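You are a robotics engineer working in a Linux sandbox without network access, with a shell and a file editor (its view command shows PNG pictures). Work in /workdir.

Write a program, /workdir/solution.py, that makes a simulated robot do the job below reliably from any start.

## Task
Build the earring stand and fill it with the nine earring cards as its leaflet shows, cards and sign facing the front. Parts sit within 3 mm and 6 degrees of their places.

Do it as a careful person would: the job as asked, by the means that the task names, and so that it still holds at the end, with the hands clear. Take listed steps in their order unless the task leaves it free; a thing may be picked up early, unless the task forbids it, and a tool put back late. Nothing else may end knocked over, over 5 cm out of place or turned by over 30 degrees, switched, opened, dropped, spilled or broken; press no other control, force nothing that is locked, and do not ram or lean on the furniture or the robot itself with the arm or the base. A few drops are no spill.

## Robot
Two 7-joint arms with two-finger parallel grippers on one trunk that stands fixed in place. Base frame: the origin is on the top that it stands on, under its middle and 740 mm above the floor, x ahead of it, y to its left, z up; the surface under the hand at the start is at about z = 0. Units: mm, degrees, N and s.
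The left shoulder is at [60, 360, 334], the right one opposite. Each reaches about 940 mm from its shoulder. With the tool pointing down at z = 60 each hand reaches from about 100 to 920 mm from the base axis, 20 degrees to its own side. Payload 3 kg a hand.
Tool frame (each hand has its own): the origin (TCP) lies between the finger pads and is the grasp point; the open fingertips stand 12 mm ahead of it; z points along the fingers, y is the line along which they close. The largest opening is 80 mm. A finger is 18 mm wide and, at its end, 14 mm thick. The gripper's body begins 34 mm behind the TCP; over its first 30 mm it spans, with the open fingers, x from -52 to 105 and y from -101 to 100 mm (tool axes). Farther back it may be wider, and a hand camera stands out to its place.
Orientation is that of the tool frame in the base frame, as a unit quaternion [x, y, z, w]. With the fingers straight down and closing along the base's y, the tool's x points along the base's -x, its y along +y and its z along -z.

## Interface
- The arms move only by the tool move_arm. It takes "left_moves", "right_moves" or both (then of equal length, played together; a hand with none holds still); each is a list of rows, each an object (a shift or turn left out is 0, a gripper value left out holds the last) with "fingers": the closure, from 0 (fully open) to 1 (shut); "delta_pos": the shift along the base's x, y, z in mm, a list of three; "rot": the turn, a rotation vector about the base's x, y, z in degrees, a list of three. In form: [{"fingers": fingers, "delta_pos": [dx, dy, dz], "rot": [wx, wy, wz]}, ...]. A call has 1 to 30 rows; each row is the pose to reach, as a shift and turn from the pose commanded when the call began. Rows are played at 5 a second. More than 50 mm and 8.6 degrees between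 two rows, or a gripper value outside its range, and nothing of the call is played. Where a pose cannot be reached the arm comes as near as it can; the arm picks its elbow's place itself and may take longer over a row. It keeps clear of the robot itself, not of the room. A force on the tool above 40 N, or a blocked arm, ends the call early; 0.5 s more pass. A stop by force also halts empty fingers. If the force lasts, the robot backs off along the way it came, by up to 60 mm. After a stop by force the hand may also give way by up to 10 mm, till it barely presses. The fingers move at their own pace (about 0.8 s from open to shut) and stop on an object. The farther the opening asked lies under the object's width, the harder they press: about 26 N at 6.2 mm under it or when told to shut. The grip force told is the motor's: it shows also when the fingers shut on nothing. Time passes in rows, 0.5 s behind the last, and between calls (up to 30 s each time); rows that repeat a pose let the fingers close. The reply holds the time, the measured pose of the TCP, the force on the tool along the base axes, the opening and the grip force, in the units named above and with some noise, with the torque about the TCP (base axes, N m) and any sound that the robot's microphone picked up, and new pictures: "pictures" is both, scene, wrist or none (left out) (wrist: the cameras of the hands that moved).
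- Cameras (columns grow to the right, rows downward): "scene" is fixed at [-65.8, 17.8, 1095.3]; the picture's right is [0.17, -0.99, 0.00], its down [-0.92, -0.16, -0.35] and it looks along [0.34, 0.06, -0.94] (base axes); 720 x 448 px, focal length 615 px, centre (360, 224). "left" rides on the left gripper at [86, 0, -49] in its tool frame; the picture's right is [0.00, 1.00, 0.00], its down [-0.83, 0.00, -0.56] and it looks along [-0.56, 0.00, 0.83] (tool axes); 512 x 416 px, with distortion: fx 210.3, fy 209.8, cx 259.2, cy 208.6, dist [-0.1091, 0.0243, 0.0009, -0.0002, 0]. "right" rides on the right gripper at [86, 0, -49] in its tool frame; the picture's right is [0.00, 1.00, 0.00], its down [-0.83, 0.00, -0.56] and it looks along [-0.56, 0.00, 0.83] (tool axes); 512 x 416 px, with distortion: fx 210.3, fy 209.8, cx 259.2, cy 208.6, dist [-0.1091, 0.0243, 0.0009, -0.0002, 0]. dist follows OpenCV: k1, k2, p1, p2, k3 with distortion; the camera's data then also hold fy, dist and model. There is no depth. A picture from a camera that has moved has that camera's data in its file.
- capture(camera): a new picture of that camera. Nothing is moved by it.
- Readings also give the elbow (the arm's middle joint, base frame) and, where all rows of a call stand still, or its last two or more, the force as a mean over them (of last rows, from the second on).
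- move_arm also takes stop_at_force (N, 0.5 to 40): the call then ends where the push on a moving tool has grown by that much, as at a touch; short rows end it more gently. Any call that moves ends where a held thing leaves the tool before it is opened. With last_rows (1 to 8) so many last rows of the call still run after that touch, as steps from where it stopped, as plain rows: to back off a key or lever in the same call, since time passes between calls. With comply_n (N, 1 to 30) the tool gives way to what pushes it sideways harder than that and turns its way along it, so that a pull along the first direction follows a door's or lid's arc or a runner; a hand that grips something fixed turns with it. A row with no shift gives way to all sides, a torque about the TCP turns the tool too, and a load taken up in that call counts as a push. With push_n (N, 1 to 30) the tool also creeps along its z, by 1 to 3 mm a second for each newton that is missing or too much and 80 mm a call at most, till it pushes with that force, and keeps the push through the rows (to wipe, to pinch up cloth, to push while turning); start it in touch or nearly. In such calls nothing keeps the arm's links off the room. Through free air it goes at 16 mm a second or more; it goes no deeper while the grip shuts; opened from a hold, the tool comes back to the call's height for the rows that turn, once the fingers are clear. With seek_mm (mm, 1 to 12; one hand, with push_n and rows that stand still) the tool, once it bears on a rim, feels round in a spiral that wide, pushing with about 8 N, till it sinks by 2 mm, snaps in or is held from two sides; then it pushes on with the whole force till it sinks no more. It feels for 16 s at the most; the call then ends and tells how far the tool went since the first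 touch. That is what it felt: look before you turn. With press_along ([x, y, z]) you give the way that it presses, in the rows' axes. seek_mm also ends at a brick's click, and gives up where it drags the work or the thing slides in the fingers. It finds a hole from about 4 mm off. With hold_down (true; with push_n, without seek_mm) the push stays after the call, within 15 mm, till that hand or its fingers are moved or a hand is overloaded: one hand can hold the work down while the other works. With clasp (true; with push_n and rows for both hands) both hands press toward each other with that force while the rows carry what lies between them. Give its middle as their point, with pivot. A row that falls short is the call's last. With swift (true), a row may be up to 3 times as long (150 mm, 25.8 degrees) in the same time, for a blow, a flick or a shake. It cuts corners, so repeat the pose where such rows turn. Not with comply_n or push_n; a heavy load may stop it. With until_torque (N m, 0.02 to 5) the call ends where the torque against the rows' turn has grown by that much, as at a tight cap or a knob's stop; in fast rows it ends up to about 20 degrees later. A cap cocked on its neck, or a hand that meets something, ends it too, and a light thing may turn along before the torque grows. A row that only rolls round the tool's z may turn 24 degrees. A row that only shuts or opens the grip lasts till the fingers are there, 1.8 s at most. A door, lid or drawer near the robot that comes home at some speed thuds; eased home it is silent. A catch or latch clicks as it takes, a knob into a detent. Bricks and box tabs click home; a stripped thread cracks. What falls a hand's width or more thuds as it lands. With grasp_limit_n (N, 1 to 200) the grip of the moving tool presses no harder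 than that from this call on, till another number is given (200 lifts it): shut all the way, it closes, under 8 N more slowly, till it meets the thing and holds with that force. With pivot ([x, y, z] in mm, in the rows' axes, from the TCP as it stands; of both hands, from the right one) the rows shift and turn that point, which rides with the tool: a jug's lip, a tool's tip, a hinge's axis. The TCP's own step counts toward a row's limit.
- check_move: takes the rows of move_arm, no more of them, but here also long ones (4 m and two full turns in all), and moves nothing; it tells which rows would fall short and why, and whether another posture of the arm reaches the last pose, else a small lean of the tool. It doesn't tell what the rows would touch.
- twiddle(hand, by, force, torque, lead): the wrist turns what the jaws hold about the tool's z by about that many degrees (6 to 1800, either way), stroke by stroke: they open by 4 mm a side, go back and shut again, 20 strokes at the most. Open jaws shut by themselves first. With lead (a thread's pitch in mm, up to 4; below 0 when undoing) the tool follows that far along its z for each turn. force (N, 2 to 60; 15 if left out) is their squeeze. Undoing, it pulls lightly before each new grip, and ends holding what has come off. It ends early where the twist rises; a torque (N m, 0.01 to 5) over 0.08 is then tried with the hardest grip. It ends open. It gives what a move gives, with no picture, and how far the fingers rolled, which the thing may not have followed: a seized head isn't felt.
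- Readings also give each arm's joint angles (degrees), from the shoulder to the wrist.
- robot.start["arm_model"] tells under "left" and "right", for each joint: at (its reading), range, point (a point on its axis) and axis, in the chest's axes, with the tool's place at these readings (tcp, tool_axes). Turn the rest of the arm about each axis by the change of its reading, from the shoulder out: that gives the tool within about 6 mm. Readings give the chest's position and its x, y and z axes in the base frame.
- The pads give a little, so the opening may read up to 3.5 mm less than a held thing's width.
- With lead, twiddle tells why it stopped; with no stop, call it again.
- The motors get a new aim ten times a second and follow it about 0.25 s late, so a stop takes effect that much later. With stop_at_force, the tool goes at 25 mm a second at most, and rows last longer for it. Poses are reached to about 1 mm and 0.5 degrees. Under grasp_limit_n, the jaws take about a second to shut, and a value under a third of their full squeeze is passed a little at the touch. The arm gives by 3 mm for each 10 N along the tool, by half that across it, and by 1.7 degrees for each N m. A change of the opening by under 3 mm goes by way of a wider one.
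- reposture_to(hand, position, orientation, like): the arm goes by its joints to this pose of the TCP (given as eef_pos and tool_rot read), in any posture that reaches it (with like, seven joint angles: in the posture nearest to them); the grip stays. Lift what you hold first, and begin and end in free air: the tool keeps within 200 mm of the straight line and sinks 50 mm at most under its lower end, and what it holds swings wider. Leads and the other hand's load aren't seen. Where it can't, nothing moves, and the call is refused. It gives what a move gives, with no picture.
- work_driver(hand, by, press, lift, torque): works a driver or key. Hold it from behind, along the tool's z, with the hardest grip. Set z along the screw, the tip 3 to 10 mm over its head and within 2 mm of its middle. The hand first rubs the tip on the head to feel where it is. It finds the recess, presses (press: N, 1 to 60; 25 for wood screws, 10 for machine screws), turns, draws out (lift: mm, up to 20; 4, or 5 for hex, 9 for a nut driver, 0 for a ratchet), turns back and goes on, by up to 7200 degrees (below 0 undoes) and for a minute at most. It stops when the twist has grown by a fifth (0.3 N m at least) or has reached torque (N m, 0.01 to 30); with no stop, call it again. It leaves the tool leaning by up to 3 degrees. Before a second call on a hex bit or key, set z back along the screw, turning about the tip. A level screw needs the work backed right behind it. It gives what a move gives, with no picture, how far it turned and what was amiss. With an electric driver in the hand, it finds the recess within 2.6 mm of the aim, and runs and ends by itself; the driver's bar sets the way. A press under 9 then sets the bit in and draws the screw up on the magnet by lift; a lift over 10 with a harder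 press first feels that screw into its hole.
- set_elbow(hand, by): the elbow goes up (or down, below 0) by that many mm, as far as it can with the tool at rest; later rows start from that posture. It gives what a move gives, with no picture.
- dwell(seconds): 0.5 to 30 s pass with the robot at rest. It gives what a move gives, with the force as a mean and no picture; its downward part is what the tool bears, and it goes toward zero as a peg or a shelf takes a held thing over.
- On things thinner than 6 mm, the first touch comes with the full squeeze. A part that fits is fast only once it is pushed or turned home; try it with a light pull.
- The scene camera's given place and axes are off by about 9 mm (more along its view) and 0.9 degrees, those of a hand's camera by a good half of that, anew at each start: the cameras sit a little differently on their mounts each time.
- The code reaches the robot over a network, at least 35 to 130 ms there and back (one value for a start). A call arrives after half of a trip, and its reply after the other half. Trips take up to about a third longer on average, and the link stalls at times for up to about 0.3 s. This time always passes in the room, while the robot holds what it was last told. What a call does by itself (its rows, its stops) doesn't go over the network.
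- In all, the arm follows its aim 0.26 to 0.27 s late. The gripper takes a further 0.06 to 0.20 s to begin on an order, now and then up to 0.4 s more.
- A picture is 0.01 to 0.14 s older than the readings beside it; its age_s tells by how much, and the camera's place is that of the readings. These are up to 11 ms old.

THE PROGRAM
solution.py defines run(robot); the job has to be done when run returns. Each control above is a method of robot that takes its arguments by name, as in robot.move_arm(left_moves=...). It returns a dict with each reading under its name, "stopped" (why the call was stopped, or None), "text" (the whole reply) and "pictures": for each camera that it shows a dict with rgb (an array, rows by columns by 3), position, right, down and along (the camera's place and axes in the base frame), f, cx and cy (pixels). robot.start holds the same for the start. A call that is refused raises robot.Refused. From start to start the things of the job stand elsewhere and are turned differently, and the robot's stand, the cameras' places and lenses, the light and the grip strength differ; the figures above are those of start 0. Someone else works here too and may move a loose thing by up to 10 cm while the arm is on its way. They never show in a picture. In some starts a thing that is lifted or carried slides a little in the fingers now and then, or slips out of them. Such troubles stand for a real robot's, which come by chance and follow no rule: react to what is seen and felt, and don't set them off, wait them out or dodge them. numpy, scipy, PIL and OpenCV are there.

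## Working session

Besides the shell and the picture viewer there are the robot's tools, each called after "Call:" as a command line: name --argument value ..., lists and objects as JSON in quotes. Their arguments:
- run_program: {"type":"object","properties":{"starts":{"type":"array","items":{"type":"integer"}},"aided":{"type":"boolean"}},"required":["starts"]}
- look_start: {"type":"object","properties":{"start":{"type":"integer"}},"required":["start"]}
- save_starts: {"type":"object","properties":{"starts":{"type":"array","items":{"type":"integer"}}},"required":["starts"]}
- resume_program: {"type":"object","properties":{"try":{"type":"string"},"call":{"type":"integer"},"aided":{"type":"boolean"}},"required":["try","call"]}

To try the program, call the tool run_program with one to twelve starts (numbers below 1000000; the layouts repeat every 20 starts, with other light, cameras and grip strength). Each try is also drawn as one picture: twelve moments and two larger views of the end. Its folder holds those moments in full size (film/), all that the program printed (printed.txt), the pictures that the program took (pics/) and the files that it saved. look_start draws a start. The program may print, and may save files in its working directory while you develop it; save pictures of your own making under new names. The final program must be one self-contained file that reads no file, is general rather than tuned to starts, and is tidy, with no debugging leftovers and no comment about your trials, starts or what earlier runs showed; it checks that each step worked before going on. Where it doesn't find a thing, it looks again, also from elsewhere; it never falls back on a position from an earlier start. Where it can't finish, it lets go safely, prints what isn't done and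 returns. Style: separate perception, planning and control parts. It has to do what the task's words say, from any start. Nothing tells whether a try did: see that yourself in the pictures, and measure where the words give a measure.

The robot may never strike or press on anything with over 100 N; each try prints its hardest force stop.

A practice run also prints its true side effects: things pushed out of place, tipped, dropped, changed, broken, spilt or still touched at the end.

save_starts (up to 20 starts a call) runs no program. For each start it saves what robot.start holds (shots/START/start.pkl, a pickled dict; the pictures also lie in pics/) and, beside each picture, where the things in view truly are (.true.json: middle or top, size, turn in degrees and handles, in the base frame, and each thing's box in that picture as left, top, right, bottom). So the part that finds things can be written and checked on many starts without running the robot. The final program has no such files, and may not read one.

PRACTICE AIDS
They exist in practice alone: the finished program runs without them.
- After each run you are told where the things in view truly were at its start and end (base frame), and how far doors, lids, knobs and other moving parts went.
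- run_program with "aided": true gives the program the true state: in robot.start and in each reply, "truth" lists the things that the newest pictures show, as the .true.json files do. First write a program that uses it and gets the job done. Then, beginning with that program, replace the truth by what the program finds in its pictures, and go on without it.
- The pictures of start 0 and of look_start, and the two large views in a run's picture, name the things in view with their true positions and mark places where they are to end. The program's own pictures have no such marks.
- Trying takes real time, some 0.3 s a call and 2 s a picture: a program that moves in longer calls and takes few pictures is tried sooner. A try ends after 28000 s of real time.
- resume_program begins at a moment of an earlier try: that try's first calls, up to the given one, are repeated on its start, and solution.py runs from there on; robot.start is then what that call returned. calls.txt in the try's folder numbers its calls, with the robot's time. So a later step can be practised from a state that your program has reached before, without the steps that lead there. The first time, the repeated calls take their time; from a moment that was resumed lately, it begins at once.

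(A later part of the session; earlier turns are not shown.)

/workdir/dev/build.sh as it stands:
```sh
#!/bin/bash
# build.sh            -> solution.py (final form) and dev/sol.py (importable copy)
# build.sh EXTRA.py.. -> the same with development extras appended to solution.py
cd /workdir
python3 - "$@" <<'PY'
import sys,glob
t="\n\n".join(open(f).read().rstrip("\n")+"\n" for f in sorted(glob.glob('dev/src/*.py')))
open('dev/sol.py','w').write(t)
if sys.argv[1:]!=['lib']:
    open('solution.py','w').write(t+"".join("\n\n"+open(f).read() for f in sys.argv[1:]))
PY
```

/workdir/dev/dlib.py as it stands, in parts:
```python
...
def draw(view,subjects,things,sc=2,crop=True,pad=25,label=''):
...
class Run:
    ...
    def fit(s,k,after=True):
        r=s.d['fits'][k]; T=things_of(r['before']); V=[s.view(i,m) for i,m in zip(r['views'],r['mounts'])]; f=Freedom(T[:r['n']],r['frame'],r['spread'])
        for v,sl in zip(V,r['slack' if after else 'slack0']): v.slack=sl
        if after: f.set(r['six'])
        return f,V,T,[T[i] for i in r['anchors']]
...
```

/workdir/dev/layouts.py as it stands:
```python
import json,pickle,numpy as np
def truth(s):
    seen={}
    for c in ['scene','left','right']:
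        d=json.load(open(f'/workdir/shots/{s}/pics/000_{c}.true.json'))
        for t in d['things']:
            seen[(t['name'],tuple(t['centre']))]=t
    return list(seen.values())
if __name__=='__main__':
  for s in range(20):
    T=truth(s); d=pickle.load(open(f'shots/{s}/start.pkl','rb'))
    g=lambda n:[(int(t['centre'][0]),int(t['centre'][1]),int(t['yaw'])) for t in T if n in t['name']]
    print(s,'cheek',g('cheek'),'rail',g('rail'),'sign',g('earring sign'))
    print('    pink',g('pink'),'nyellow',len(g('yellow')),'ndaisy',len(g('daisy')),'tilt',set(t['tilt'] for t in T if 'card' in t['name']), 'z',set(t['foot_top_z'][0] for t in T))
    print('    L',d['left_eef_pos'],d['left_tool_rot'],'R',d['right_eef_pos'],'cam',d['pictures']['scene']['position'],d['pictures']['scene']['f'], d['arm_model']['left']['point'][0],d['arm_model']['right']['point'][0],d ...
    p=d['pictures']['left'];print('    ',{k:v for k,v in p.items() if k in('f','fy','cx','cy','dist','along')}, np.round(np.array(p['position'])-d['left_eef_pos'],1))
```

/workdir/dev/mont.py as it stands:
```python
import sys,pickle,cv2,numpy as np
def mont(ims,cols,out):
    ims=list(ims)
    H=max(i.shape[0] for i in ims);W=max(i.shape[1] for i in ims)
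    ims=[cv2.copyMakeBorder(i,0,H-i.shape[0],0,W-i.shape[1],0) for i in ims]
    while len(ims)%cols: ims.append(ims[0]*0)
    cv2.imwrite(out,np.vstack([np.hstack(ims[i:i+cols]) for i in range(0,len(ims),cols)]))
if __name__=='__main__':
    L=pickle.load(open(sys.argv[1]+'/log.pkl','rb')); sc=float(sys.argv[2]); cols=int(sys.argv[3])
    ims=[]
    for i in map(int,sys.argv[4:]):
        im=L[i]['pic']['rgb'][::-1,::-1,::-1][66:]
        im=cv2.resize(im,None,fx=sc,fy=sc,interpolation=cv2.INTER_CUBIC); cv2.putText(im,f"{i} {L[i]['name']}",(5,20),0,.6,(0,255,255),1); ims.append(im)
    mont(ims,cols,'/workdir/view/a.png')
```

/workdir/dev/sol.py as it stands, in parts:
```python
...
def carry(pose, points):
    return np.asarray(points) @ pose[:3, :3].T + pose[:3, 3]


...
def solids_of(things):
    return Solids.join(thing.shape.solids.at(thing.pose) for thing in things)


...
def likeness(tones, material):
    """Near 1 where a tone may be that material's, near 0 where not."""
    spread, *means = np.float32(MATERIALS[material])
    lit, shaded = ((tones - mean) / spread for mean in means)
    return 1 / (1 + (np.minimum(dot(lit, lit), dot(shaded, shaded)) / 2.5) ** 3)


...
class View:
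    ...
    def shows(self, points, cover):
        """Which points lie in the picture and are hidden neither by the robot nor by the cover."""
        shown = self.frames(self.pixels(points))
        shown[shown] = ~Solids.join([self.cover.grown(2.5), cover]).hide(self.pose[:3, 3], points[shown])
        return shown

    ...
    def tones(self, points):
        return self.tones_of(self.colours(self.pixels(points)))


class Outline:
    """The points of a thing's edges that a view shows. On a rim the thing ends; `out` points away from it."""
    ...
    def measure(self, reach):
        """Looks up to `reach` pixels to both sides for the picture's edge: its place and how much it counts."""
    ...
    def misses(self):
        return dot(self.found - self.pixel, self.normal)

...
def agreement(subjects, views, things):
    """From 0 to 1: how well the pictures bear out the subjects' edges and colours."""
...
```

```bash
cd /workdir && cat dev/dlib.py dev/ev.py; ls runs/024_start42; grep -v "^   fit\|^  glide" runs/024_start42/dbg.txt | cut -c1-220 | head -80
```

```text
import os; os.environ['OMP_NUM_THREADS']=os.environ['OPENBLAS_NUM_THREADS']='1'
import sys,pickle,json,time,glob
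sys.path.insert(0,'/workdir/dev')
import sol
from sol import *
from mont import mont
from layouts import truth
np.set_printoptions(suppress=True,precision=2,linewidth=200)
def leaflet_places(b): return list(itertools.chain(*leaflet_steps(b)))
def true_things(T):
    out=[]
    for t in T:
        n=t['name']; yaw=t['yaw']+90
        if 'cheek' in n: sh=CHEEK
        elif 'post' in n: sh=POST
        elif 'rail' in n: sh=RAIL
        elif 'earring sign' in n: sh=SIGN
        elif 'earring card' in n: sh=CARDS[[k for k in CARDS if k in n][0]]
        elif 'stand base' in n: sh=BASE
        elif 'parts block' in n: sh=HOLDER
        elif 'card block' in n: sh=RACK
        else: continue
        out.append(Thing(n,sh,shift(*t['centre'])@turn(z=yaw)@turn(y=-t['tilt'] if 'earring card' in n else 0)@shift(*-sh.middle)))
    return out
def views_of(run):
    L=pickle.load(open(f'/workdir/runs/{run}/log.pkl','rb')); M={h:GIVEN_MOUNT.copy() for h in HANDS}; V=[]
    for e in L:
        p=e['pic'];h=e['hand']
        ax=Rotation.from_matrix(np.transpose([p[k] for k in('right','down','along')])).as_matrix()
        if 'read' in e:
            r=e['read'];o=OTHER[h]
            tool=pose_of(r[h+'_eef_pos'],ax@GIVEN_MOUNT[:3,:3].T); ot=pose_of(r[o+'_eef_pos'],Rotation.from_quat(r[o+'_tool_rot']).as_matrix())
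            cover=Solids.join([Solids.join([HAND,finger_solids(r[h+'_width'])]).at(tool),hand_solids(r[o+'_width']).at(ot)])
        else: tool=pose_of(e['eef'][:3,3],ax@GIVEN_MOUNT[:3,:3].T); cover=Solids(**e['cover'])
        V.append(View(p,tool,M[h],cover)); V[-1].hand=h; V[-1].name=e['name']
    return V,M
def draw(view,subjects,things,sc=2,crop=True,pad=25,label=''):
    im=cv2.resize(np.clip(view.picture['rgb'][...,::-1]*(150/np.exp(view.table_colour[1])),0,255).astype('u1'),None,fx=sc,fy=sc,interpolation=cv2.INTER_CUBIC); P=[]
    for t in subjects:
        l=Outline(t,view,things)
        if not len(l.point): continue
        l.measure(2.); m=l.misses(); P+=list(l.pixel)
        for p,w,e in zip(l.pixel,l.worth,m):
            c=(0,255,0) if w>.3 and abs(e)<.7 else (0,255,255) if w>.3 and abs(e)<1.3 else (0,0,255)
            q=np.round((p+.5)*sc-.5).astype(int); im[q[1],q[0]]=c
            if sc>=2: im[q[1]:q[1]+2,q[0]:q[0]+2]=c
    if crop and P:
        lo=np.maximum((np.min(P,0)-pad)*sc,0).astype(int);hi=((np.max(P,0)+pad)*sc).astype(int); im=im[lo[1]:hi[1],lo[0]:hi[0]]
    if view.pose[2,1]>0: im=im[::-1,::-1]
    im=im.copy(); cv2.putText(im,label,(3,14),0,.5,(0,255,255),1)
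    return im
FLAT=lambda a,b:(a,a,0,0,0,b)
def face_rows(t,v,T):
    l=Outline(t,v,T)
    if not len(l.point): return []
    l.measure(2.); e=t.shape.edges; rows=[]; m=l.misses()
    for i in np.flatnonzero(l.worth>.5):
        k=np.flatnonzero((length(e.point-l.local[0][i])<1e-6))[0]; r={}
        for n in e.normals[k]:
            a=np.abs(n).argmax()
            key=('xyz'[a]+'+-'[int(n[a]<0)],round(e.point[k][a],2)) if abs(n[a])>.9999 and t.shape is not POST or a==2 else ('r',0)
            r[key]=r.get(key,0)+(dot(n,l.local[2][i])*l.scale[i])*(np.sign(n[a]) if key[0]!='r' else .5 if t.shape is POST else 1)
        rows.append((r,m[i]))
    return rows
def faces(rows):
    keys=sorted({k for r,_ in rows for k in r}); A=np.array([[r.get(k,0) for k in keys] for r,_ in rows]); b=np.array([m for _,m in rows]); x=np.zeros(len(keys))
    for c in(2,1,.5,.5):
        w=1/(1+((b-A@x)/c)**2); H=(A.T*w)@A+np.eye(len(keys))*.3; x=np.linalg.solve(H,(A.T*w)@b)
    sd=np.sqrt(np.diag(np.linalg.inv(H)))
    print('  '.join(f'{k[0]}{k[1]:g}>{k[1]+d:.2f}' for k,d,s in zip(keys,x,sd) if s<.5))
def shape_of(k): return Shape('white',[k]) if isinstance(k,tuple) else CARDS[k] if k in CARDS else getattr(sol,k)
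def things_of(L): return [Thing(n,shape_of(k),p.copy()) for n,k,p in L]
class Run:
    def __init__(s,n):
        s.dir='/workdir/runs/%03d_start%d'%tuple(map(int,n.split('_'))); s.d=pickle.load(open(s.dir+'/dbg.pkl','rb')); s.startno=int(s.dir.split('start')[1])
        s.pics=sorted((f for f in glob.glob(s.dir+'/pics/*.png') if '/000_' not in f),key=lambda f:int(os.path.basename(f).split('_')[0]))
        s.mounts=s.d['mounts']; s.things=things_of(s.d['things'])
    def view(s,i,mount=None):
        e=s.d['views'][i]; v=View(dict(e['pic'],rgb=cv2.imread(s.pics[i])[...,::-1].copy()),e['tool'],s.mounts[e['hand']] if mount is None else mount,Solids(**e['cover'])); v.hand=e['hand']; v.index=i%len(s.pics); return v
    def fit(s,k,after=True):
        r=s.d['fits'][k]; T=things_of(r['before']); V=[s.view(i,m) for i,m in zip(r['views'],r['mounts'])]; f=Freedom(T[:r['n']],r['frame'],r['spread'])
        for v,sl in zip(V,r['slack' if after else 'slack0']): v.slack=sl
        if after: f.set(r['six'])
        return f,V,T,[T[i] for i in r['anchors']]
    def snap(s,k):
        class R: start=s.d['start']
        e=s.d['snaps'][k]; d=Driver(R); sc=d.scene; sc.things=things_of(e['things']); sc.fixtures=Solids(**e['fixtures'])
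        g=lambda i:None if i is None else sc.things[i]
        for t,c in zip(sc.things,e['carriers']): t.carrier=g(c)
        for h,a in e['arms'].items(): vars(sc.arms[h]).update(a,load=g(a['load']),grasp=a['grasp'] and Grasp(**a['grasp']))
        places=leaflet_places(sc.things[0]) if sc.things else []
        for p,i in zip(places,e['parts']): p.part=g(i)
        return sc,places,next((p for p in places if p.name==e['place']),None)
def show_fits(r,ks,cols=4,W=400,H=330,after=True):
    ims=[]
    for k in ks:
        f,V,T,A=r.fit(k,after)
        for v in V:
            im=draw(v,f.things,T,sc=3,pad=30); c=min(W/im.shape[1],H/im.shape[0]); im=cv2.resize(im,None,fx=c,fy=c,interpolation=cv2.INTER_AREA)
            cv2.putText(im,f'{k}/{v.index}',(3,14),0,.5,(0,255,255),1); ims.append(im)
    mont(ims,cols,'/workdir/view/a.png')
def show_views(r,ks,cols=3,c=1):
    ims=[]
    for k in ks:
        v=r.view(k); ims.append(cv2.resize(draw(v,[],[],sc=1,label=f'{v.index} {v.hand}'),None,fx=c,fy=c,interpolation=cv2.INTER_AREA))
    mont(ims,cols,'/workdir/view/a.png')
import sys,glob,re,collections
n=sys.argv[1]; D=[f'runs/{n}_start{s}' for s in sys.argv[2:]] or sorted(glob.glob(f'runs/{n}_start*'),key=lambda d:int(d.split('start')[1]))
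for d in D:
    L=open(d+'/dbg.txt').read().splitlines(); c=lambda k:sum(k in l for l in L)
    print('===',d.split('start')[1],'refused',c('REFUSED'),'noroute',c('NOROUTE'),'noview',c('NOVIEW'),*[l[4:] for l in L if l.startswith('END')])
    ev=collections.OrderedDict(); p='survey'
    for l in L:
        if l.startswith('=='): p=re.sub(r'card on the | call.*','',l[3:])
        elif re.match('STOPPED|TEXT|TROUBLE|SLIP |CRASH|NOTE',l):
            l=re.sub(r'\|? ?hardest press.*|hand out of reach.*?: the arm would|; the commanded.*|; short by.*| to the place of the .*(?= snap)|stopped in row \d+ ','',l)
            if len(l.split())>3 or l.startswith(('CRASH','NOTE')): ev.setdefault((p,re.sub(r'[\d.]+','',l)),[]).append(l)
    for (p,_),v in list(ev.items())[:14]: print(f'  [{p}]',v[0][:130],f'x{len(v)}' if len(v)>1 else '')
calls.txt
dbg.pkl
dbg.txt
film
film.png
pics
printed.txt
solution.py
 fit0 base [0, 1, 3] [1.87 1.07 0. 0. 0. -2.06] agree 0.75 doubt 0.81
 fit1 base [7] [-2.26 -6.68 3.99 -0.04 0.09 -0.02] agree 0.97 doubt 1.48
 fit2 base [8] [4.27 -3.69 3.88 -0.11 -0.12 -0.07] agree 0.77 doubt 1.46
 fit3 base [4] [6.96 -4.29 15.1 0.23 0.09 0.19] agree 0.73 doubt 1.50
 fit4 base [5] [-6.98 -9.97 12.86 -0.32 -0.05 0.13] agree 0.71 doubt 1.51
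 fit5 base [6] [-3.2 -4.19 14.13 -0.05 0.02 0.37] agree 0.89 doubt 1.86
 fit6 base [0] [0.39 -0.72 2.42 -0.08 -0.11 0.03] agree 0.93 doubt 1.82
 fit7 base [1] [0. 0. 0. 0. 0. 0.] agree 0.29 doubt 2.02
 fit8 base [9] [4.47 -9.28 0.74 -0.1 -0.01 -0.16] agree 0.83 doubt 2.31
 fit9 base [3] [0. 0. 0. 0. 0. 0.] agree 0.27 doubt 5.43
 flips base [5, 6, 0, 9] [3.03 -1.03]
 fit10 base [4] [-0.02 -0.17 0.37 0.03 0.04 -0.02] agree 0.73 doubt 1.49
 fit11 base [5] [-0.19 0.02 0.1 -0.08 0. -0. ] agree 0.71 doubt 1.50
 fit12 base [7] [0.12 0.04 0.27 -0.07 -0. 0.01] agree 0.97 doubt 1.47
 fit13 base [8] [-0.13 -0.1 0.1 -0.08 -0.04 -0.04] agree 0.77 doubt 1.46
 fit14 base [6] [-0.13 0.22 -0.64 -0.07 -0.04 0.02] agree 0.90 doubt 1.83
 fit15 base [0] [0.01 0.09 0.15 -0.16 -0.09 0.06] agree 0.93 doubt 1.80
 fit16 base [1] [0. 0. 0. 0. 0. 0.] agree 0.29 doubt 2.02
 fit17 base [9] [0.98 0.46 -2.13 -0.05 0. -0.07] agree 0.83 doubt 2.31
 fit18 base [3] [0. 0. 0. 0. 0. 0.] agree 0.27 doubt 6.52
 flips base [8, 6, 0, 9] [3.03 -1.03]
 fit19 parts block [7, 4, 0] [0. 0. 0. 0. 0. 0.] agree 0.26 doubt 0.84
 fit20 parts block [7, 4, 0] [0. 0. 0. 0. 0. 0.] agree 0.29 doubt 0.89
 fit21 parts block [5, 4, 6] [1.46 -1.47 0. -0. 0. -2.01] agree 0.93 doubt 0.48
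 fit22 parts block [5, 4, 6] [0. 0. 0. 0. 0. 0.] agree 0.43 doubt 0.60
 fit23 card block [7, 4, 0] [1.4 -3.51 0. -0. 0. 0.12] agree 0.89 doubt 0.71
 fit24 rail [1, 6, 5] [1.09 1.65 -0. 0. -0. 0.13] agree 0.96 doubt 0.80
 fit25 rail [1, 3, 6] [1.55 0.93 0. -0. 0. -0.7 ] agree 0.88 doubt 0.72
 fit26 rail [4, 1, 8] [0.16 -2.06 0. 0. -0. -0.39] agree 0.89 doubt 0.74
 fit27 sign [0, 4, 7] [-0.28 -1.42 0. 0. 0. -1.48] agree 0.89 doubt 0.78
 fit28 base [11] [0.12 0.29 0.13 -0.06 -0.1 -0.08] agree 0.97 doubt 0.99
 fit29 base [14] [0.06 -0.31 0.26 -0.07 0.01 0.03] agree 0.97 doubt 0.96
 fit30 base [10] [2.1 0.21 -0.81 -0.53 0.33 -0.07] agree 0.87 doubt 1.12
 fit31 base [15] [0.18 -0.63 -0.17 0.01 0.04 -0.07] agree 0.87 doubt 1.02
 fit32 base [12] [-0.1 -0.54 0.09 -0.05 -0.01 -0.07] agree 0.94 doubt 1.04
 fit33 base [13] [-0.33 -0.52 -0.09 0.02 -0.11 0.01] agree 0.94 doubt 1.04
 fit34 base [4] [-0.02 -0.17 0.37 0.04 0.04 -0.02] agree 0.73 doubt 1.49
 fit35 base [5] [-0.19 0.02 0.1 -0.08 0.01 -0. ] agree 0.71 doubt 1.50
 fit36 base [7] [0.13 0.05 0.29 -0.07 -0. 0.01] agree 0.97 doubt 1.48
 fit37 base [8] [-0.13 -0.1 0.1 -0.08 -0.04 -0.04] agree 0.77 doubt 1.46
 fit38 base [6] [-0.13 0.23 -0.65 -0.08 -0.04 0.02] agree 0.90 doubt 1.83
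 fit39 base [0] [-0.03 0.07 0.05 -0.19 -0.1 0.09] agree 0.93 doubt 1.81
 fit40 base [1] [0. 0. 0. 0. 0. 0.] agree 0.29 doubt 2.02
 fit41 base [9] [0.98 0.46 -2.12 -0.05 0. -0.07] agree 0.83 doubt 2.31
 fit42 base [3] [0. 0. 0. 0. 0. 0.] agree 0.27 doubt 6.60
 flips base [8, 6, 0, 9] [6.82 -2.18]
 fit43 sign [16] [-0.03 -0.76 -0. -0. -0. -0.25] agree 0.60 doubt 0.78
 flips sign [16] [0.29 0.12 -0.17 0. ]
 fit44 sign [17] [0.58 0.84 0. -0. 0. -0.19] agree 0.95 doubt 0.79
 flips sign [16, 17] [0.29 -0.01 -0.3 -0. ]
== left cheek call 67 t 118 snap 0
 FETCH cheek [222.19 205.07 6. ] right grasp [-14. 0. 74.] [0.14 0. -0.99] w6 r0 cost 3.0 [41. 35. 35. 118. -46. 38. 105.] call 67 t 118 snap 1
 fit45 parts block [18] [-0.09 0.5 0. -0. -0. -0.18] agree 0.86 doubt 0.67
 glide 78 r togo [1.08 -0.4 -0.2 ] off [-1.08 0.4 0.2 ] [0.08 -0.14 -0.02] F [0.7, 0.3, 0.7] w 26.2
 glide 79 r togo [-0.24 -0.6 -0.1 ] off [0.24 0.6 0.1 ] [0.08 -0.14 -0.02] F [0.6, 0.2, -0.2] w 26.2
 grip 5.5 F [0.4, -0.8, -0.2] [0.0, -0.01, 0.04]
 HANDOVER from right grasp [47. 0. 101.] [-0.71 0. -0.71] w6 r0 at [426.82 -29.29 295.57] cost 0.4 0.8 call 81 t 153 snap 2
 fit46 cheek [19, 20] [-0.09 0. 0.25 -0.01 0.19 0.03] agree 0.95 doubt 0.50
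 fit47 cheek [20, 21, 22] [-0.14 0.01 0.05 -0. 0.01 0.01] agree 0.96 doubt 0.47
 glide 98 l togo [0.69 -0.43 -0.64] off [-0.69 0.43 0.64] [-0.14 0.07 0.11] F [0.6, 0.2, 0.7] w 26.0
 glide 99 l togo [-0.7 -0.57 -0.58] off [0.7 0.57 0.58] [-0.14 0.07 0.11] F [0.4, -0.2, 0.0] w 26.0
 grip 5.4 F [-1.7, 0.4, -0.3] [-0.01, -0.01, -0.07]
 DELIVER left cost 0.8 [-27. 16. 6. 135. -17. 72. -189.] call 102 t 192 snap 3
 fit48 base [23, 24] [-0.06 0.14 -0. -0. -0. 0.21] agree 0.91 doubt 0.69
 fit49 cheek [23, 24] [-0.02 -0.01 -0.46 0.01 -0.1 -0.02] agree 0.92 doubt 0.43
 glide 114 l togo [-0.02 0.48 -0.66] off [0.02 -0.48 0.66] [-0.13 -0.32 -0.1 ] F [0.9, 0.1, 1.1] w 5.4
 glide 115 l togo [-0.62 -0.42 -1.86] off [0.62 0.42 1.86] [-0.13 0.2 -0.1 ] F [1.4, 0.5, 6.4] w 5.4
 LOWER True h 0.5
 fit50 cheek [25, 26] [0.21 0. -0.09 -0.23 0.16 -0.11] agree 0.88 doubt 0.98
 holds [0.21 0. -0.09 -0.23 0.16 -0.11]
 holds [0.21 0. -0.09 -0.23 0.16 -0.11]
== right cheek call 122 t 227 snap 4
 FETCH cheek [219.1 249.54 6. ] right grasp [32. 0. 105.] [0.14 0. -0.99] w6 r0 cost 0.5 [61. 33. 14. 108. -24. 39. 87.] call 122 t 227 snap 5
 fit51 parts block [27] [-0.36 0.3 0. -0. 0. -0.07] agree 0.94 doubt 0.68
 glide 130 r togo [0.02 0.15 -0.1 ] off [-0.02 -0.15 0.1 ] [0.08 -0.14 0.05] F [-0.5, 0.4, -0.8] w 25.5
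 glide 131 r togo [-0.11 0.06 -0. ] off [0.11 -0.06 0. ] [0.08 -0.14 0.05] F [-0.2, -0.1, -1.8] w 25.5
 grip 5.7 F [-0.2, -0.1, -0.2] [0.03, -0.07, -0.01]
 HANDOVER from right grasp [51. 0. 65.] [-1. 0. 0.] w6 r0 at [511.92 -20.83 237.25] cost 1.3 1.1 call 133 t 251 snap 6
NOTE unlike 136 [18. -5. 5. 123. 62. 65. -89.] [24. -5. -0. 123. 61. 64. -89.]
NOTE unlike 138 [-20. -34. 66. 160. -7. -8. 47.] [-20. -34. 67. 160. -2. -8. 43.]
```

```bash
cd /workdir && sed -n '/== right cheek/,$p' runs/024_start42/dbg.txt | cut -c1-200 | sed -n 7,110p; cat runs/024_start42/printed.txt
```

```text
 HANDOVER from right grasp [51. 0. 65.] [-1. 0. 0.] w6 r0 at [511.92 -20.83 237.25] cost 1.3 1.1 call 133 t 251 snap 6
NOTE unlike 136 [18. -5. 5. 123. 62. 65. -89.] [24. -5. -0. 123. 61. 64. -89.]
NOTE unlike 138 [-20. -34. 66. 160. -7. -8. 47.] [-20. -34. 67. 160. -2. -8. 43.]
NOTE unlike 139 [-27. -34. 74. 161. -6. -12. 49.] [-26. -34. 75. 161. -1. -12. 45.]
 fit52 cheek [28, 29] [0.08 0.01 -0.07 -0.01 0.04 0.01] agree 0.96 doubt 0.53
 fit53 cheek [29, 30, 31] [0.27 0. -0.17 0.01 -0.06 0.02] agree 0.96 doubt 0.48
 glide 152 l togo [-0.05 -0.06 -0.06] off [0.05 0.06 0.06] [0.25 0.09 -0.24] F [-0.2, -0.1, -0.4] w 25.8
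 glide 153 l togo [0.4 -0.53 -0.17] off [-0.4 0.53 0.17] [0.25 0.09 -0.24] F [-0.3, 0.0, -0.2] w 25.8
 grip 5.6 F [0.8, 0.3, -0.2] [0.0, 0.01, 0.04]
 DELIVER left cost 2.9 [3. 49. -0. 108. 3. 113. 1.] call 156 t 289 snap 7
 fit54 base [32, 33] [0. 0. 0. 0. 0. 0.] agree 0.44 doubt 0.75
NOTE find_moved base [329.87 429.86 13. ] call 168 t 309 snap 8
 fit55 base [34] [-2.22 3.54 -0. 0. -0. 1.9 ] agree 0.90 doubt 0.97
NOTE found base [329.8 429.5 13. ] 0
 DELIVER left cost 2.8 [3. 49. -0. 108. 3. 113. 1.] call 176 t 326 snap 9
NOTE unlike 177 [25. -5. 14. 89. -9. 78. -110.] [31. -5. 8. 89. -10. 78. -110.]
 fit56 base [35, 36] [0. 0. 0. 0. 0. 0.] agree 0.42 doubt 0.75
NOTE find_moved base [329.77 429.48 13. ] call 188 t 345 snap 10
 fit57 base [37] [-2.24 4. -0. 0. -0. 1.88] agree 0.93 doubt 0.96
NOTE found base [329.7 429.6 13. ] 0
 DELIVER left cost 2.8 [3. 49. -0. 108. 3. 113. 1.] call 196 t 361 snap 11
NOTE unlike 197 [26. -5. 13. 89. -8. 78. -111.] [30. -5. 9. 89. -9. 78. -110.]
 fit58 base [38, 39] [0. 0. 0. 0. 0. 0.] agree 0.44 doubt 0.78
NOTE find_moved base [329.67 429.56 13. ] call 208 t 380 snap 12
 fit59 base [40] [-2.17 4.03 -0. 0. -0. 1.89] agree 0.92 doubt 0.97
NOTE found base [329.6 429.7 13. ] 0
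 DELIVER left cost 2.8 [3. 49. -0. 108. 3. 113. 1.] call 216 t 396 snap 13
 fit60 base [41, 42] [0. 0. 0. 0. 0. 0.] agree 0.43 doubt 0.78
NOTE find_moved base [329.64 429.66 13. ] call 228 t 417 snap 14
 fit61 base [43] [-2.14 3.92 -0. 0. -0. 1.9 ] agree 0.92 doubt 0.97
NOTE found base [329.6 429.7 13. ] 0
 DELIVER left cost 2.8 [3. 49. -0. 108. 3. 113. 1.] call 236 t 432 snap 15
 fit62 base [44, 45] [0. 0. 0. 0. 0. 0.] agree 0.43 doubt 0.77
NOTE find_moved base [329.64 429.66 13. ] call 248 t 451 snap 16
 fit63 base [46] [-2.09 3.7 -0. 0. -0. 1.91] agree 0.91 doubt 0.97
NOTE found base [329.7 429.4 13. ] 0
 DELIVER left cost 2.8 [3. 49. -0. 108. 3. 113. 1.] call 256 t 468 snap 17
 fit64 base [47, 48] [0. 0. 0. 0. 0. 0.] agree 0.44 doubt 0.78
NOTE find_moved base [329.67 429.42 13. ] call 268 t 489 snap 18
 fit65 base [49] [-2.18 3.99 -0. 0. -0. 1.88] agree 0.91 doubt 0.97
NOTE found base [329.6 429.5 13. ] 0
 DELIVER left cost 2.8 [3. 49. -0. 108. 3. 113. 1.] call 276 t 505 snap 19
 fit66 base [50, 51] [0. 0. 0. 0. 0. 0.] agree 0.43 doubt 0.76
NOTE find_moved base [329.63 429.48 13. ] call 288 t 525 snap 20
 fit67 base [52] [-2.2 4.09 -0. 0. -0. 1.92] agree 0.91 doubt 0.97
NOTE found base [329.6 429.6 13. ] 0
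 DELIVER left cost 2.8 [3. 49. -0. 108. 3. 113. 1.] call 296 t 542 snap 21
 fit68 base [53, 54] [0. 0. 0. 0. 0. 0.] agree 0.44 doubt 0.80
NOTE find_moved base [329.58 429.65 13. ] call 308 t 562 snap 22
 fit69 base [55] [-5. 3.81 -0. 0. -0. 1.92] agree 0.92 doubt 0.96
NOTE found base [329.7 429.6 13. ] 0
 DELIVER left cost 2.8 [3. 49. -0. 108. 3. 113. 1.] call 316 t 578 snap 23
 fit70 base [56, 57] [0. 0. 0. 0. 0. 0.] agree 0.44 doubt 0.77
NOTE find_moved base [329.72 429.63 13. ] call 328 t 597 snap 24
 fit71 base [58] [-2.05 3.83 -0. 0. -0. 1.9 ] agree 0.90 doubt 0.97
NOTE found base [329.8 429.5 13. ] 0
 DELIVER left cost 2.8 [3. 49. -0. 108. 3. 113. 1.] call 336 t 613 snap 25
 fit72 base [59, 60] [0. 0. 0. 0. 0. 0.] agree 0.43 doubt 0.73
NOTE find_moved base [329.8 429.53 13. ] call 348 t 633 snap 26
 fit73 base [61] [-2.27 3.55 -0. 0. -0. 1.93] agree 0.92 doubt 0.97
NOTE found base [329.7 429.2 13. ] 0
 DELIVER left cost 2.8 [3. 49. -0. 108. 3. 113. 1.] call 356 t 649 snap 27
 fit74 base [62, 63] [0. 0. 0. 0. 0. 0.] agree 0.44 doubt 0.77
NOTE find_moved base [329.66 429.16 13. ] call 368 t 669 snap 28
 fit75 base [64] [-1.78 1.58 -0. 0. -0. -2.11] agree 0.91 doubt 0.97
NOTE found base [329.8 429.7 13. ] 0
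 DELIVER left cost 2.8 [3. 49. -0. 108. 3. 113. 1.] call 376 t 687 snap 29
NOTE unlike 377 [25. -5. 14. 89. -9. 79. -110.] [31. -5. 8. 89. -10. 79. -110.]
NOTE unlike 381 [-9. 8. 38. 113. -0. 55. -3.] [-3. 7. 32. 113. 1. 55. -3.]
 fit76 base [65, 66] [0. 0. 0. 0. 0. 0.] agree 0.42 doubt 0.78
NOTE find_moved base [329.83 429.68 13. ] call 388 t 706 snap 30
 fit77 base [67] [-2.32 3.85 -0. 0. -0. 1.92] agree 0.90 doubt 0.97
NOTE found base [329.6 429.6 13. ] 0
 DELIVER left cost 2.8 [3. 49. -0. 108. 3. 113. 1.] call 396 t 721 snap 31
NOTE unlike 397 [25. -5. 14. 89. -9. 78. -110.] [31. -5. 8. 89. -10. 78. -110.]
 fit78 base [68, 69] [0. 0. 0. 0. 0. 0.] agree 0.43 doubt 0.77
NOTE find_moved base [329.65 429.61 13. ] call 408 t 740 snap 32
 fit79 base [70] [-2.22 3.94 -0. 0. -0. 1.9 ] agree 0.93 doubt 0.97
NOTE found base [329.6 429.6 13. ] 0
 DELIVER left cost 2.8 [3. 49. -0. 108. 3. 113. 1.] call 416 t 757 snap 33
 fit80 base [71, 72] [0. 0. 0. 0. 0. 0.] agree 0.44 doubt 0.80
NOTE find_moved base [329.57 429.62 13. ] call 428 t 776 snap 34
 fit81 base [73] [-1.95 3.68 -0. 0. 0. 1.9 ] agree 0.91 doubt 0.97
NOTE found base [329.7 429.4 13. ] 0
 DELIVER left cost 2.8 [3. 49. -0. 108. 3. 113. 1.] call 436 t 793 snap 35
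NOTE unlike 441 [-10. 8. 38. 113. -0. 56. -3.] [-4. 8. 33. 113. 1. 56. -3.]
 fit82 base [74, 75] [0. 0. 0. 0. 0. 0.] agree 0.43 doubt 0.79
NOTE find_moved base [329.75 429.37 13. ] call 448 t 813 snap 36
 fit83 base [76] [-2.3 3.87 -0. 0. -0. 1.92] agree 0.93 doubt 0.97
NOTE found base [329.6 429.3 13. ] 0
 DELIVER left cost 2.8 [3. 49. -0. 108. 3. 113. 1.] call 456 t 828 snap 37
 fit84 base [77, 78] [0. 0. 0. 0. 0. 0.] agree 0.44 doubt 0.80
NOTE find_moved base [329.59 429.32 13. ] call 468 t 848 snap 38
 fit85 base [79] [-1.93 1.17 -0. 0. -0. 1.89] agree 0.92 doubt 0.97
NOTE found base [329.7 429.5 13. ] 0
 DELIVER left cost 2.8 [3. 49. -0. 108. 3. 113. 1.] call 476 t 864 snap 39
NOTE unlike 477 [25. -5. 14. 89. -9. 78. -110.] [31. -5. 8. 89. -10. 78. -110.]
 fit86 base [80, 81] [0. 0. 0. 0. 0. 0.] agree 0.43 doubt 0.75
NOTE find_moved base [329.7 429.55 13. ] call 488 t 884 snap 40
 fit87 base [82] [-2.15 3.84 -0. 0. -0. 1.88] agree 0.91 doubt 0.97
NOTE found base [329.7 429.5 13. ] 0
 DELIVER left cost 2.8 [3. 49. -0. 108. 3. 113. 1.] call 496 t 899 snap 41
 fit88 base [83, 84] [0. 0. 0. 0. 0. 0.] agree 0.44 doubt 0.76
NOTE find_moved base [329.68 429.47 13. ] call 508 t 919 snap 42
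Stopping: the right cheek could not be set in
Not done: right cheek, bottom rail, middle rail, top rail, left card on the top rail, middle card on the top rail, right card on the top rail, left card on the middle rail, middle card on the middle rail, right card on the middle rail, left card on the bottom rail, middle card on the bottom rail, right card on the bottom rail, left post, right post, sign
```

```bash
cd /workdir && dev/build.sh lib && dev/py - <<'E'
from dlib import *
r=Run('24_42')
f,V,T,A=r.fit(54,False)
mont([draw(v,f.things,T,sc=2,crop=False) for v in V],2,'/workdir/view/a.png')
for v in V:
    print([ (t.name,round(agreement([t],[v],T),2)) for t in f.things], np.exp(v.table_colour))
E
```

```text
[('base', np.float64(0.43)), ('cheek', np.float64(0.35))] [ 95. 109. 122.]
[('base', np.float64(0.39)), ('cheek', np.float64(0.43))] [77. 88. 97.]
```

View /workdir/view/a.png

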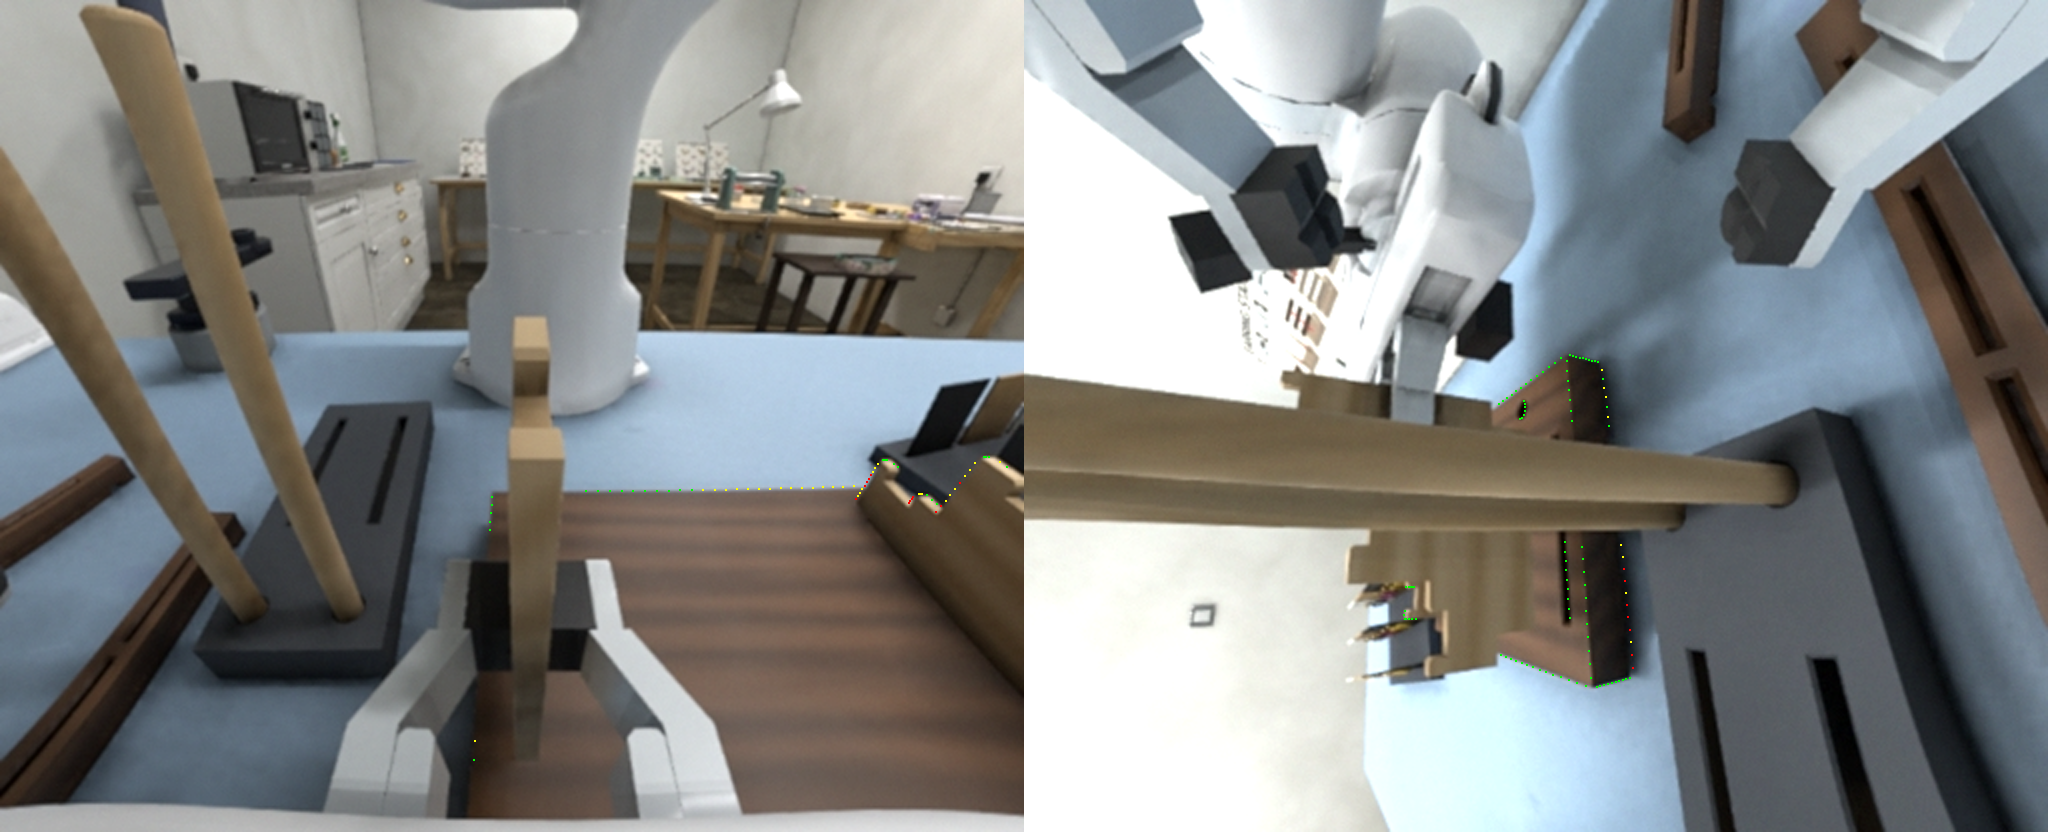

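```bash
cd /workdir && dev/py - <<'E'
from dlib import *
r=Run('24_42')
for k in (54,48,55):
  f,V,T,A=r.fit(k,k!=54)
  for v in V:
    for t in f.things:
        inner=carry(t.pose,t.shape.inner); inner=inner[v.shows(inner,solids_of(o for o in T if o is not t))]
        tn=v.tones(inner)
        l=Outline(t,v,T); l.measure(2.)
        if len(tn): print(k,v.index,t.name,len(tn),np.median(tn,0),tn.std(0),'like %.2f'%likeness(tn,t.shape.material).mean(),'edges',l.rim.sum(),'%.2f'%(np.minimum(2*l.worth,1)*(abs(l.misses())<1.5))[l.rim].mean(), np.exp(v.table_colour))
E
```

```text
54 32 base 59 [-0.29  0.54 -0.04] [0.12 0.05 0.01] like 0.34 edges 32 1.00 [ 95. 109. 122.]
54 32 cheek 30 [-0.83  0.75  0.04] [0.22 0.04 0.01] like 0.29 edges 40 0.95 [ 95. 109. 122.]
54 33 base 7 [-0.28  0.6  -0.04] [0.08 0.03 0.  ] like 0.39 edges 81 0.94 [77. 88. 97.]
54 33 cheek 2 [-0.14  0.6   0.02] [0.24 0.09 0.01] like 0.66 edges 15 1.00 [77. 88. 97.]
48 23 base 84 [-0.84  0.67 -0.03] [0.11 0.08 0.01] like 0.93 edges 83 0.96 [123.  140.5 156. ]
48 24 base 73 [-0.83  0.65 -0.03] [0.13 0.05 0.01] like 0.97 edges 100 1.00 [132. 152. 170.]
55 34 base 100 [-0.54  0.58 -0.04] [0.13 0.06 0.01] like 0.76 edges 138 1.00 [120. 141. 158.]
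55 34 cheek 84 [-0.71  0.67  0.03] [0.25 0.04 0.01] like 0.78 edges 99 0.90 [120. 141. 158.]
```

```bash
cd /workdir && dev/py dev/ev.py 024 40 43 51 54 57; tail -12 runs/024_start42/dbg.txt | cut -c1-200; sed -n '/== inspect/,$p' runs/024_start43/dbg.txt | cut -c1-160 | head -40
```

```text
=== 40 refused 3 noroute 7 noview 2 cpu 200 s, 119 views, 683 calls, t 1284
  [survey] TEXT 1 reposture_to head pan, tilt: [4.2, 64.7] x32
  [survey] TEXT 3 dwell head pan, tilt: [4.2, 64.7] x18
  [survey] NOTE unlike 26 [59. 6. 12. 116. -20. 69. -59.] [53. 6. 18. 116. -20. 69. -58.] 
  [survey] NOTE unlike 29 [53. -16. -8. 147. 30. 43. 53.] [49. -16. -4. 147. 31. 44. 52.] 
  [survey] NOTE unlike 35 [82. 4. -22. 147. -57. 18. 95.] [76. 4. -16. 146. -58. 19. 96.] 
  [survey] NOTE unlike 38 [79. 13. -12. 140. -51. 24. -31.] [74. 13. -6. 140. -53. 25. -30.] 
  [survey] NOTE unlike 52 [15. -2. 20. 160. 66. 25. 15.] [25. -2. 10. 160. 65. 25. 15.] 
  [survey] NOTE unlike 58 [-27. -4. 9. 160. 69. 35. -73.] [-18. -4. -0. 160. 68. 35. -73.] 
  [survey] NOTE unlike 61 [15. 2. -3. 147. -20. 49. -129.] [-2. 2. 14. 147. -21. 50. -128.] x3
  [survey] NOTE unlike 66 [15. 2. -3. 147. -20. 49. -129.] [5. 2. 7. 147. -20. 50. -129.] 
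  [right cheek] TEXT 69 move_arm head pan, tilt: [4.2, 64.7] x13
  [right cheek] TEXT 70 reposture_to head pan, tilt: [4.2, 64.7] x8
  [right cheek] NOTE unlike 79 [55. 4. 12. 138. -14. 37. 83.] [48. 4. 19. 138. -14. 37. 83.] 
  [right cheek] NOTE unlike 82 [61. 7. -5. 149. -18. 21. 73.] [55. 7. 1. 149. -20. 21. 74.] 
=== 43 refused 2 noroute 2 noview 0 cpu 188 s, 120 views, 692 calls, t 1316
  [survey] NOTE unlike 26 [59. 7. 13. 115. -20. 69. -59.] [52. 7. 20. 115. -21. 69. -58.] 
  [survey] NOTE unlike 35 [71. 4. -10. 146. -60. 19. 97.] [66. 4. -5. 146. -60. 19. 97.] 
  [survey] NOTE unlike 41 [64. 4. -7. 146. 61. 20. -99.] [55. 4. 2. 147. 61. 20. -99.] 
  [survey] NOTE unlike 50 [53. -4. -18. 162. 64. 23. 17.] [48. -4. -12. 162. 64. 23. 17.] 
  [left cheek] NOTE unlike 82 [35. 2. -45. 154. 49. 66. -51.] [28. 2. -37. 154. 49. 66. -51.] 
  [right cheek] NOTE unlike 110 [26. -5. -9. 153. 59. 58. -85.] [20. -5. -4. 153. 60. 58. -86.] 
  [middle top rail] NOTE unlike 238 [53. 7. 1. 128. -0. 45. -35.] [48. 7. 7. 128. -1. 45. -34.] 
  [left middle rail] NOTE unlike 359 [47. -4. 7. 106. 3. 79. -37.] [52. -4. 2. 106. 3. 79. -37.] 
  [right middle rail] NOTE unlike 401 [19. -47. -14. 108. 51. 52. -54.] [-14. -43. -3. 106. 74. 70. -63.] 
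  [right middle rail] NOTE unlike 403 [61. -36. -12. 170. 114. -3. -59.] [58. -36. -9. 171. 111. -1. -55.] 
  [middle bottom rail] NOTE unlike 422 [57. -33. -16. 167. 117. 3. -73.] [53. -32. -11. 167. 116. 5. -70.] 
  [left bottom rail] NOTE unlike 459 [-11. 2. -25. 164. 40. 77. 9.] [-19. 2. -16. 164. 40. 77. 9.] 
  [left bottom rail] TROUBLE in deliver the left arm finds no way snap 41 
  [right bottom rail] NOTE unlike 528 [78. 0. -16. 152. -15. 25. -15.] [70. 0. -8. 152. -15. 25. -15.] 
=== 51 refused 7 noroute 12 noview 5 cpu 239 s, 106 views, 649 calls, t 1277
  [survey] NOTE unlike 6 [10. -6. 12. 118. 8. 86. 19.] [6. -6. 15. 118. 8. 86. 19.] 
  [survey] NOTE unlike 40 [82. 8. -16. 150. -75. 12. -31.] [74. 8. -8. 150. -77. 13. -30.] 
  [survey] NOTE unlike 43 [61. 1. -1. 148. 57. 25. -105.] [54. 1. 6. 148. 56. 25. -105.] 
  [survey] NOTE unlike 60 [31. 2. 5. 85. -21. 82. 32.] [27. 2. 10. 85. -21. 82. 31.] 
  [survey] NOTE unlike 67 [21. -6. -6. 156. -17. 41. -109.] [17. -6. -2. 156. -16. 41. -109.] 
  [survey] NOTE flipped sign [16, 17] [0.29 0.37 0.07 -0. ] 
  [right cheek] NOTE unlike 92 [1. 5. 28. 92. -6. 104. -110.] [6. 4. 23. 92. -6. 104. -110.] 
  [middle top rail] NOTE unlike 247 [-70. -18. 43. 171. 44. 70. -171.] [-66. -18. 38. 171. 43. 69. -170.] 
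  [right top rail] NOTE unlike 287 [70. -4. -14. 143. -2. 41. -33.] [64. -4. -9. 143. -1. 41. -33.] 
  [left middle rail] NOTE unlike 388 [2. 3. 50. 99. 20. 97. -127.] [6. 2. 46. 99. 20. 97. -127.] x2
  [right middle rail] NOTE unlike 424 [89. -67. 74. 78. -45. 85. 41.] [91. -58. 82. 77. -56. 92. 45.] 
  [right middle rail] NOTE unlike 438 [65. -6. -6. 152. 13. 29. -41.] [59. -6. 0. 152. 14. 29. -42.] 
  [right bottom rail] NOTE unlike 505 [105. -13. 45. 109. -47. 102. 68.] [100. -14. 49. 109. -46. 101. 67.] 
  [right bottom rail] NOTE unlike 523 [29. -60. 21. 52. 39. 78. -55.] [-109. 8. -70. 49. -94. 99. -22.] 
=== 54 refused 20 noroute 19 noview 5 cpu 322 s, 191 views, 1141 calls, t 2131
  [survey] NOTE unlike 2 [29. 5. 14. 114. -1. 62. 43.] [36. 4. 6. 114. -0. 62. 42.] 
  [survey] NOTE unlike 34 [69. -9. -6. 151. -30. -7. -155.] [71. -9. -10. 150. -39. -7. -147.] 
  [survey] NOTE unlike 48 [24. -5. 9. 99. 9. 68. -46.] [29. -6. 5. 100. 8. 68. -45.] 
  [survey] NOTE unlike 62 [-30. 5. 3. 143. -31. 45. -147.] [-25. 6. -1. 143. -31. 45. -147.] 
  [left cheek] NOTE unlike 78 [8. 6. 16. 91. 27. 86. -31.] [13. 6. 12. 91. 27. 86. -32.] 
  [top rail] NOTE unlike 190 [-75. -3. 13. 158. 50. 89. -65.] [-70. -3. 8. 158. 50. 89. -65.] 
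  [middle top rail] NOTE unlike 254 [88. 8. -29. 129. -57. -3. 59.] [83. 8. -24. 128. -58. -2. 60.] 
  [middle middle rail] NOTE unlike 325 [-27. 4. 45. 119. 1. 55. -66.] [-19. 4. 36. 118. 2. 55. -66.] x2
  [middle middle rail] NOTE unlike 327 [-55. 53. 89. 142. 2. -1. -101.] [-54. 53. 88. 142. -4. -1. -96.] 
  [middle middle rail] NOTE unlike 385 [20. -15. 42. 155. -43. -13. 47.] [22. -15. 41. 156. -37. -13. 42.] 
  [middle middle rail] NOTE find_fallen hoop card [319.12 330.94 120.9 ] call 401 t 833 snap 52 
  [middle middle rail] NOTE unlike 423 [27. 17. 14. 157. -73. -15. -157.] [29. 17. 12. 156. -78. -15. -153.] 
  [middle middle rail] NOTE unlike 428 [0. 0. 16. 140. -97. 15. -108.] [-5. 0. 20. 140. -97. 14. -108.] 
  [middle middle rail] NOTE flipped hoop card [69, 70, 71, 72] [-0.18 -0.14 0.01 0.01] 
=== 57 refused 4 noroute 11 noview 2 cpu 220 s, 143 views, 803 calls, t 1492
  [survey] NOTE unlike 40 [77. -2. -24. 154. 63. 18. -101.] [58. -2. -4. 154. 64. 18. -101.] x3
  [survey] NOTE unlike 52 [65. 2. -24. 155. 63. 25. 19.] [51. 2. -11. 155. 62. 25. 20.] x4
  [survey] NOTE unlike 54 [57. -4. -17. 156. 54. 26. 27.] [50. -4. -11. 156. 54. 26. 27.] 
  [survey] NOTE unlike 72 [-4. -1. 10. 148. 2. 47. -175.] [1. -1. 5. 148. 2. 47. -175.] 
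  [right cheek] NOTE unlike 86 [35. -6. -6. 79. 1. 106. -110.] [29. -6. -0. 78. 2. 106. -111.] 
  [left cheek] NOTE unlike 101 [34. -6. -5. 78. 1. 106. -110.] [41. -6. -12. 78. 0. 106. -110.] 
  [bottom rail] NOTE unlike 153 [58. 4. 4. 143. -6. 40. -23.] [51. 4. 11. 143. -7. 40. -22.] 
  [middle rail] NOTE unlike 171 [30. -2. 32. 142. -4. 47. -25.] [40. -2. 22. 142. -4. 48. -25.] 
  [top rail] NOTE unlike 216 [61. -7. -10. 151. -2. 35. -37.] [54. -7. -3. 151. -1. 35. -38.] 
  [left top rail] NOTE unlike 248 [79. 2. -7. 165. -37. 76. -9.] [66. 1. 6. 165. -37. 77. -9.] x3
  [left top rail] NOTE find_fallen hoop card [366.99 87.97 154.9 ] call 278 t 518 snap 27 
  [left top rail] NOTE unlike 300 [63. -2. -7. 141. 12. 21. -25.] [57. -2. -2. 141. 12. 21. -25.] 
  [left top rail] NOTE found hoop card [370.8 88.5 155.9] x [1. -0. -0.06] z [0.06 0. 1. ] call 307 t 568 snap 28 
  [middle top rail] NOTE unlike 321 [76. 1. -25. 136. 1. 42. -39.] [68. 1. -17. 136. 0. 43. -39.] 
 fit87 base [82] [-2.15 3.84 -0. 0. -0. 1.88] agree 0.91 doubt 0.97
NOTE found base [329.7 429.5 13. ] 0
 DELIVER left cost 2.8 [3. 49. -0. 108. 3. 113. 1.] call 496 t 899 snap 41
 fit88 base [83, 84] [0. 0. 0. 0. 0. 0.] agree 0.44 doubt 0.76
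NOTE find_moved base [329.68 429.47 13. ] call 508 t 919 snap 42
 fit89 base [85] [-2.18 3.92 -0. 0. -0. 1.92] agree 0.91 doubt 0.97
NOTE found base [329.6 429.5 13. ] 0
TROUBLE in fill the right cheek could not be set in snap 43
NOTE set_down left call 516 t 935 snap 44
NOTE unlike 517 [26. -5. 13. 89. -8. 78. -111.] [31. -5. 8. 89. -9. 78. -110.]
 glide 521 l TOUCH togo [-0.2 -0.1 -45.55] off [0.2 0.1 0. ] [0. 0. 0.] F [-0.1, 0.2, 0.3] w 5.6
END cpu 66 s, 86 views, 525 calls, t 957
== inspect call 646 t 1228 snap 57
 fit139 base [111, 112] [-0.22 0.23 -0. -0. -0. 0.02] agree 0.74 doubt 0.55
 fit140 cheek [111, 112] [0.01 -0.13 -0.04 -0.04 0.2 -0. ] agree 0.66 doubt 1.07
 holds [0.14 0.09 0.2 0.11 0.11 0.07]
 fit141 cheek [111, 112] [0.34 -0.2 -0.17 -0.03 0.07 0.18] agree 0.93 doubt 0.97
 holds [0.46 -0.43 0.02 0.01 0.08 0.09]
 fit142 rail [111, 112] [-0.27 -0.4 0.03 0.14 0.61 0.28] agree 0.86 doubt 1.27
 holds [-0.44 -0.54 -0.33 -0.01 0.19 0.03]
 fit143 rail [111, 112] [6.58 3.3 5.02 1.19 2.58 0.32] agree 0.75 doubt 2.73
NOTE not seated [6.29 3.19 5.02 1.08 2.48 0.4 ]
== middle rail call 658 t 1251 snap 58
NOTE find_fallen rail [328.17 83.36 93.51] call 658 t 1251 snap 59
 fit144 rail [113, 114, 115, 116] [-3.51 -1.86 -1.23 -0.58 -2.9 -2.11] agree 0.57 doubt 1.55
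 fit145 rail [113, 114, 115, 116] [0. 0. 0. 0. 0. 0.] agree 0.44 doubt 2.42
 fit146 rail [113, 114, 115, 116] [0. 0. 0. 0. 0. 0.] agree 0.40 doubt 2.42
 flips rail [113, 114, 115, 116] [0.94 0. 0.29 0. ]
NOTE found rail [324.3 81.1 91.8] x [1. -0.03 0.02] z [-0.02 -0.01 1. ] call 690 t 1307 snap 60
NOTE not seated [3. 0.91 3.35 0.65 -1.27 -1.62]
TROUBLE in advance no hand can bring a part there snap 61
TROUBLE in advance no hand can bring a part there snap 62
TROUBLE in advance no hand can bring a part there snap 63
TROUBLE in advance no hand can bring a part there snap 64
TROUBLE in advance no hand can bring a part there snap 65
TROUBLE in advance no hand can bring a part there snap 66
TROUBLE in advance no hand can bring a part there snap 67
TROUBLE in advance no hand can bring a part there snap 68
TROUBLE in advance no hand can bring a part there snap 69
TROUBLE in advance no hand can bring a part there snap 70
TROUBLE in advance no hand can bring a part there snap 71
TROUBLE in advance no hand can bring a part there snap 72
TROUBLE in advance no hand can bring a part there snap 73
TROUBLE in advance no hand can bring a part there snap 74
TROUBLE in advance no hand can bring a part there snap 75
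TROUBLE in advance no hand can bring a part there snap 76
TROUBLE in advance no hand can bring a part there snap 77
TROUBLE in advance no hand can bring a part there snap 78
TROUBLE in advance no hand can bring a part there snap 79
TROUBLE in fill the middle rail could not be set in snap 80
END cpu 188 s, 120 views, 692 calls, t 1316
```

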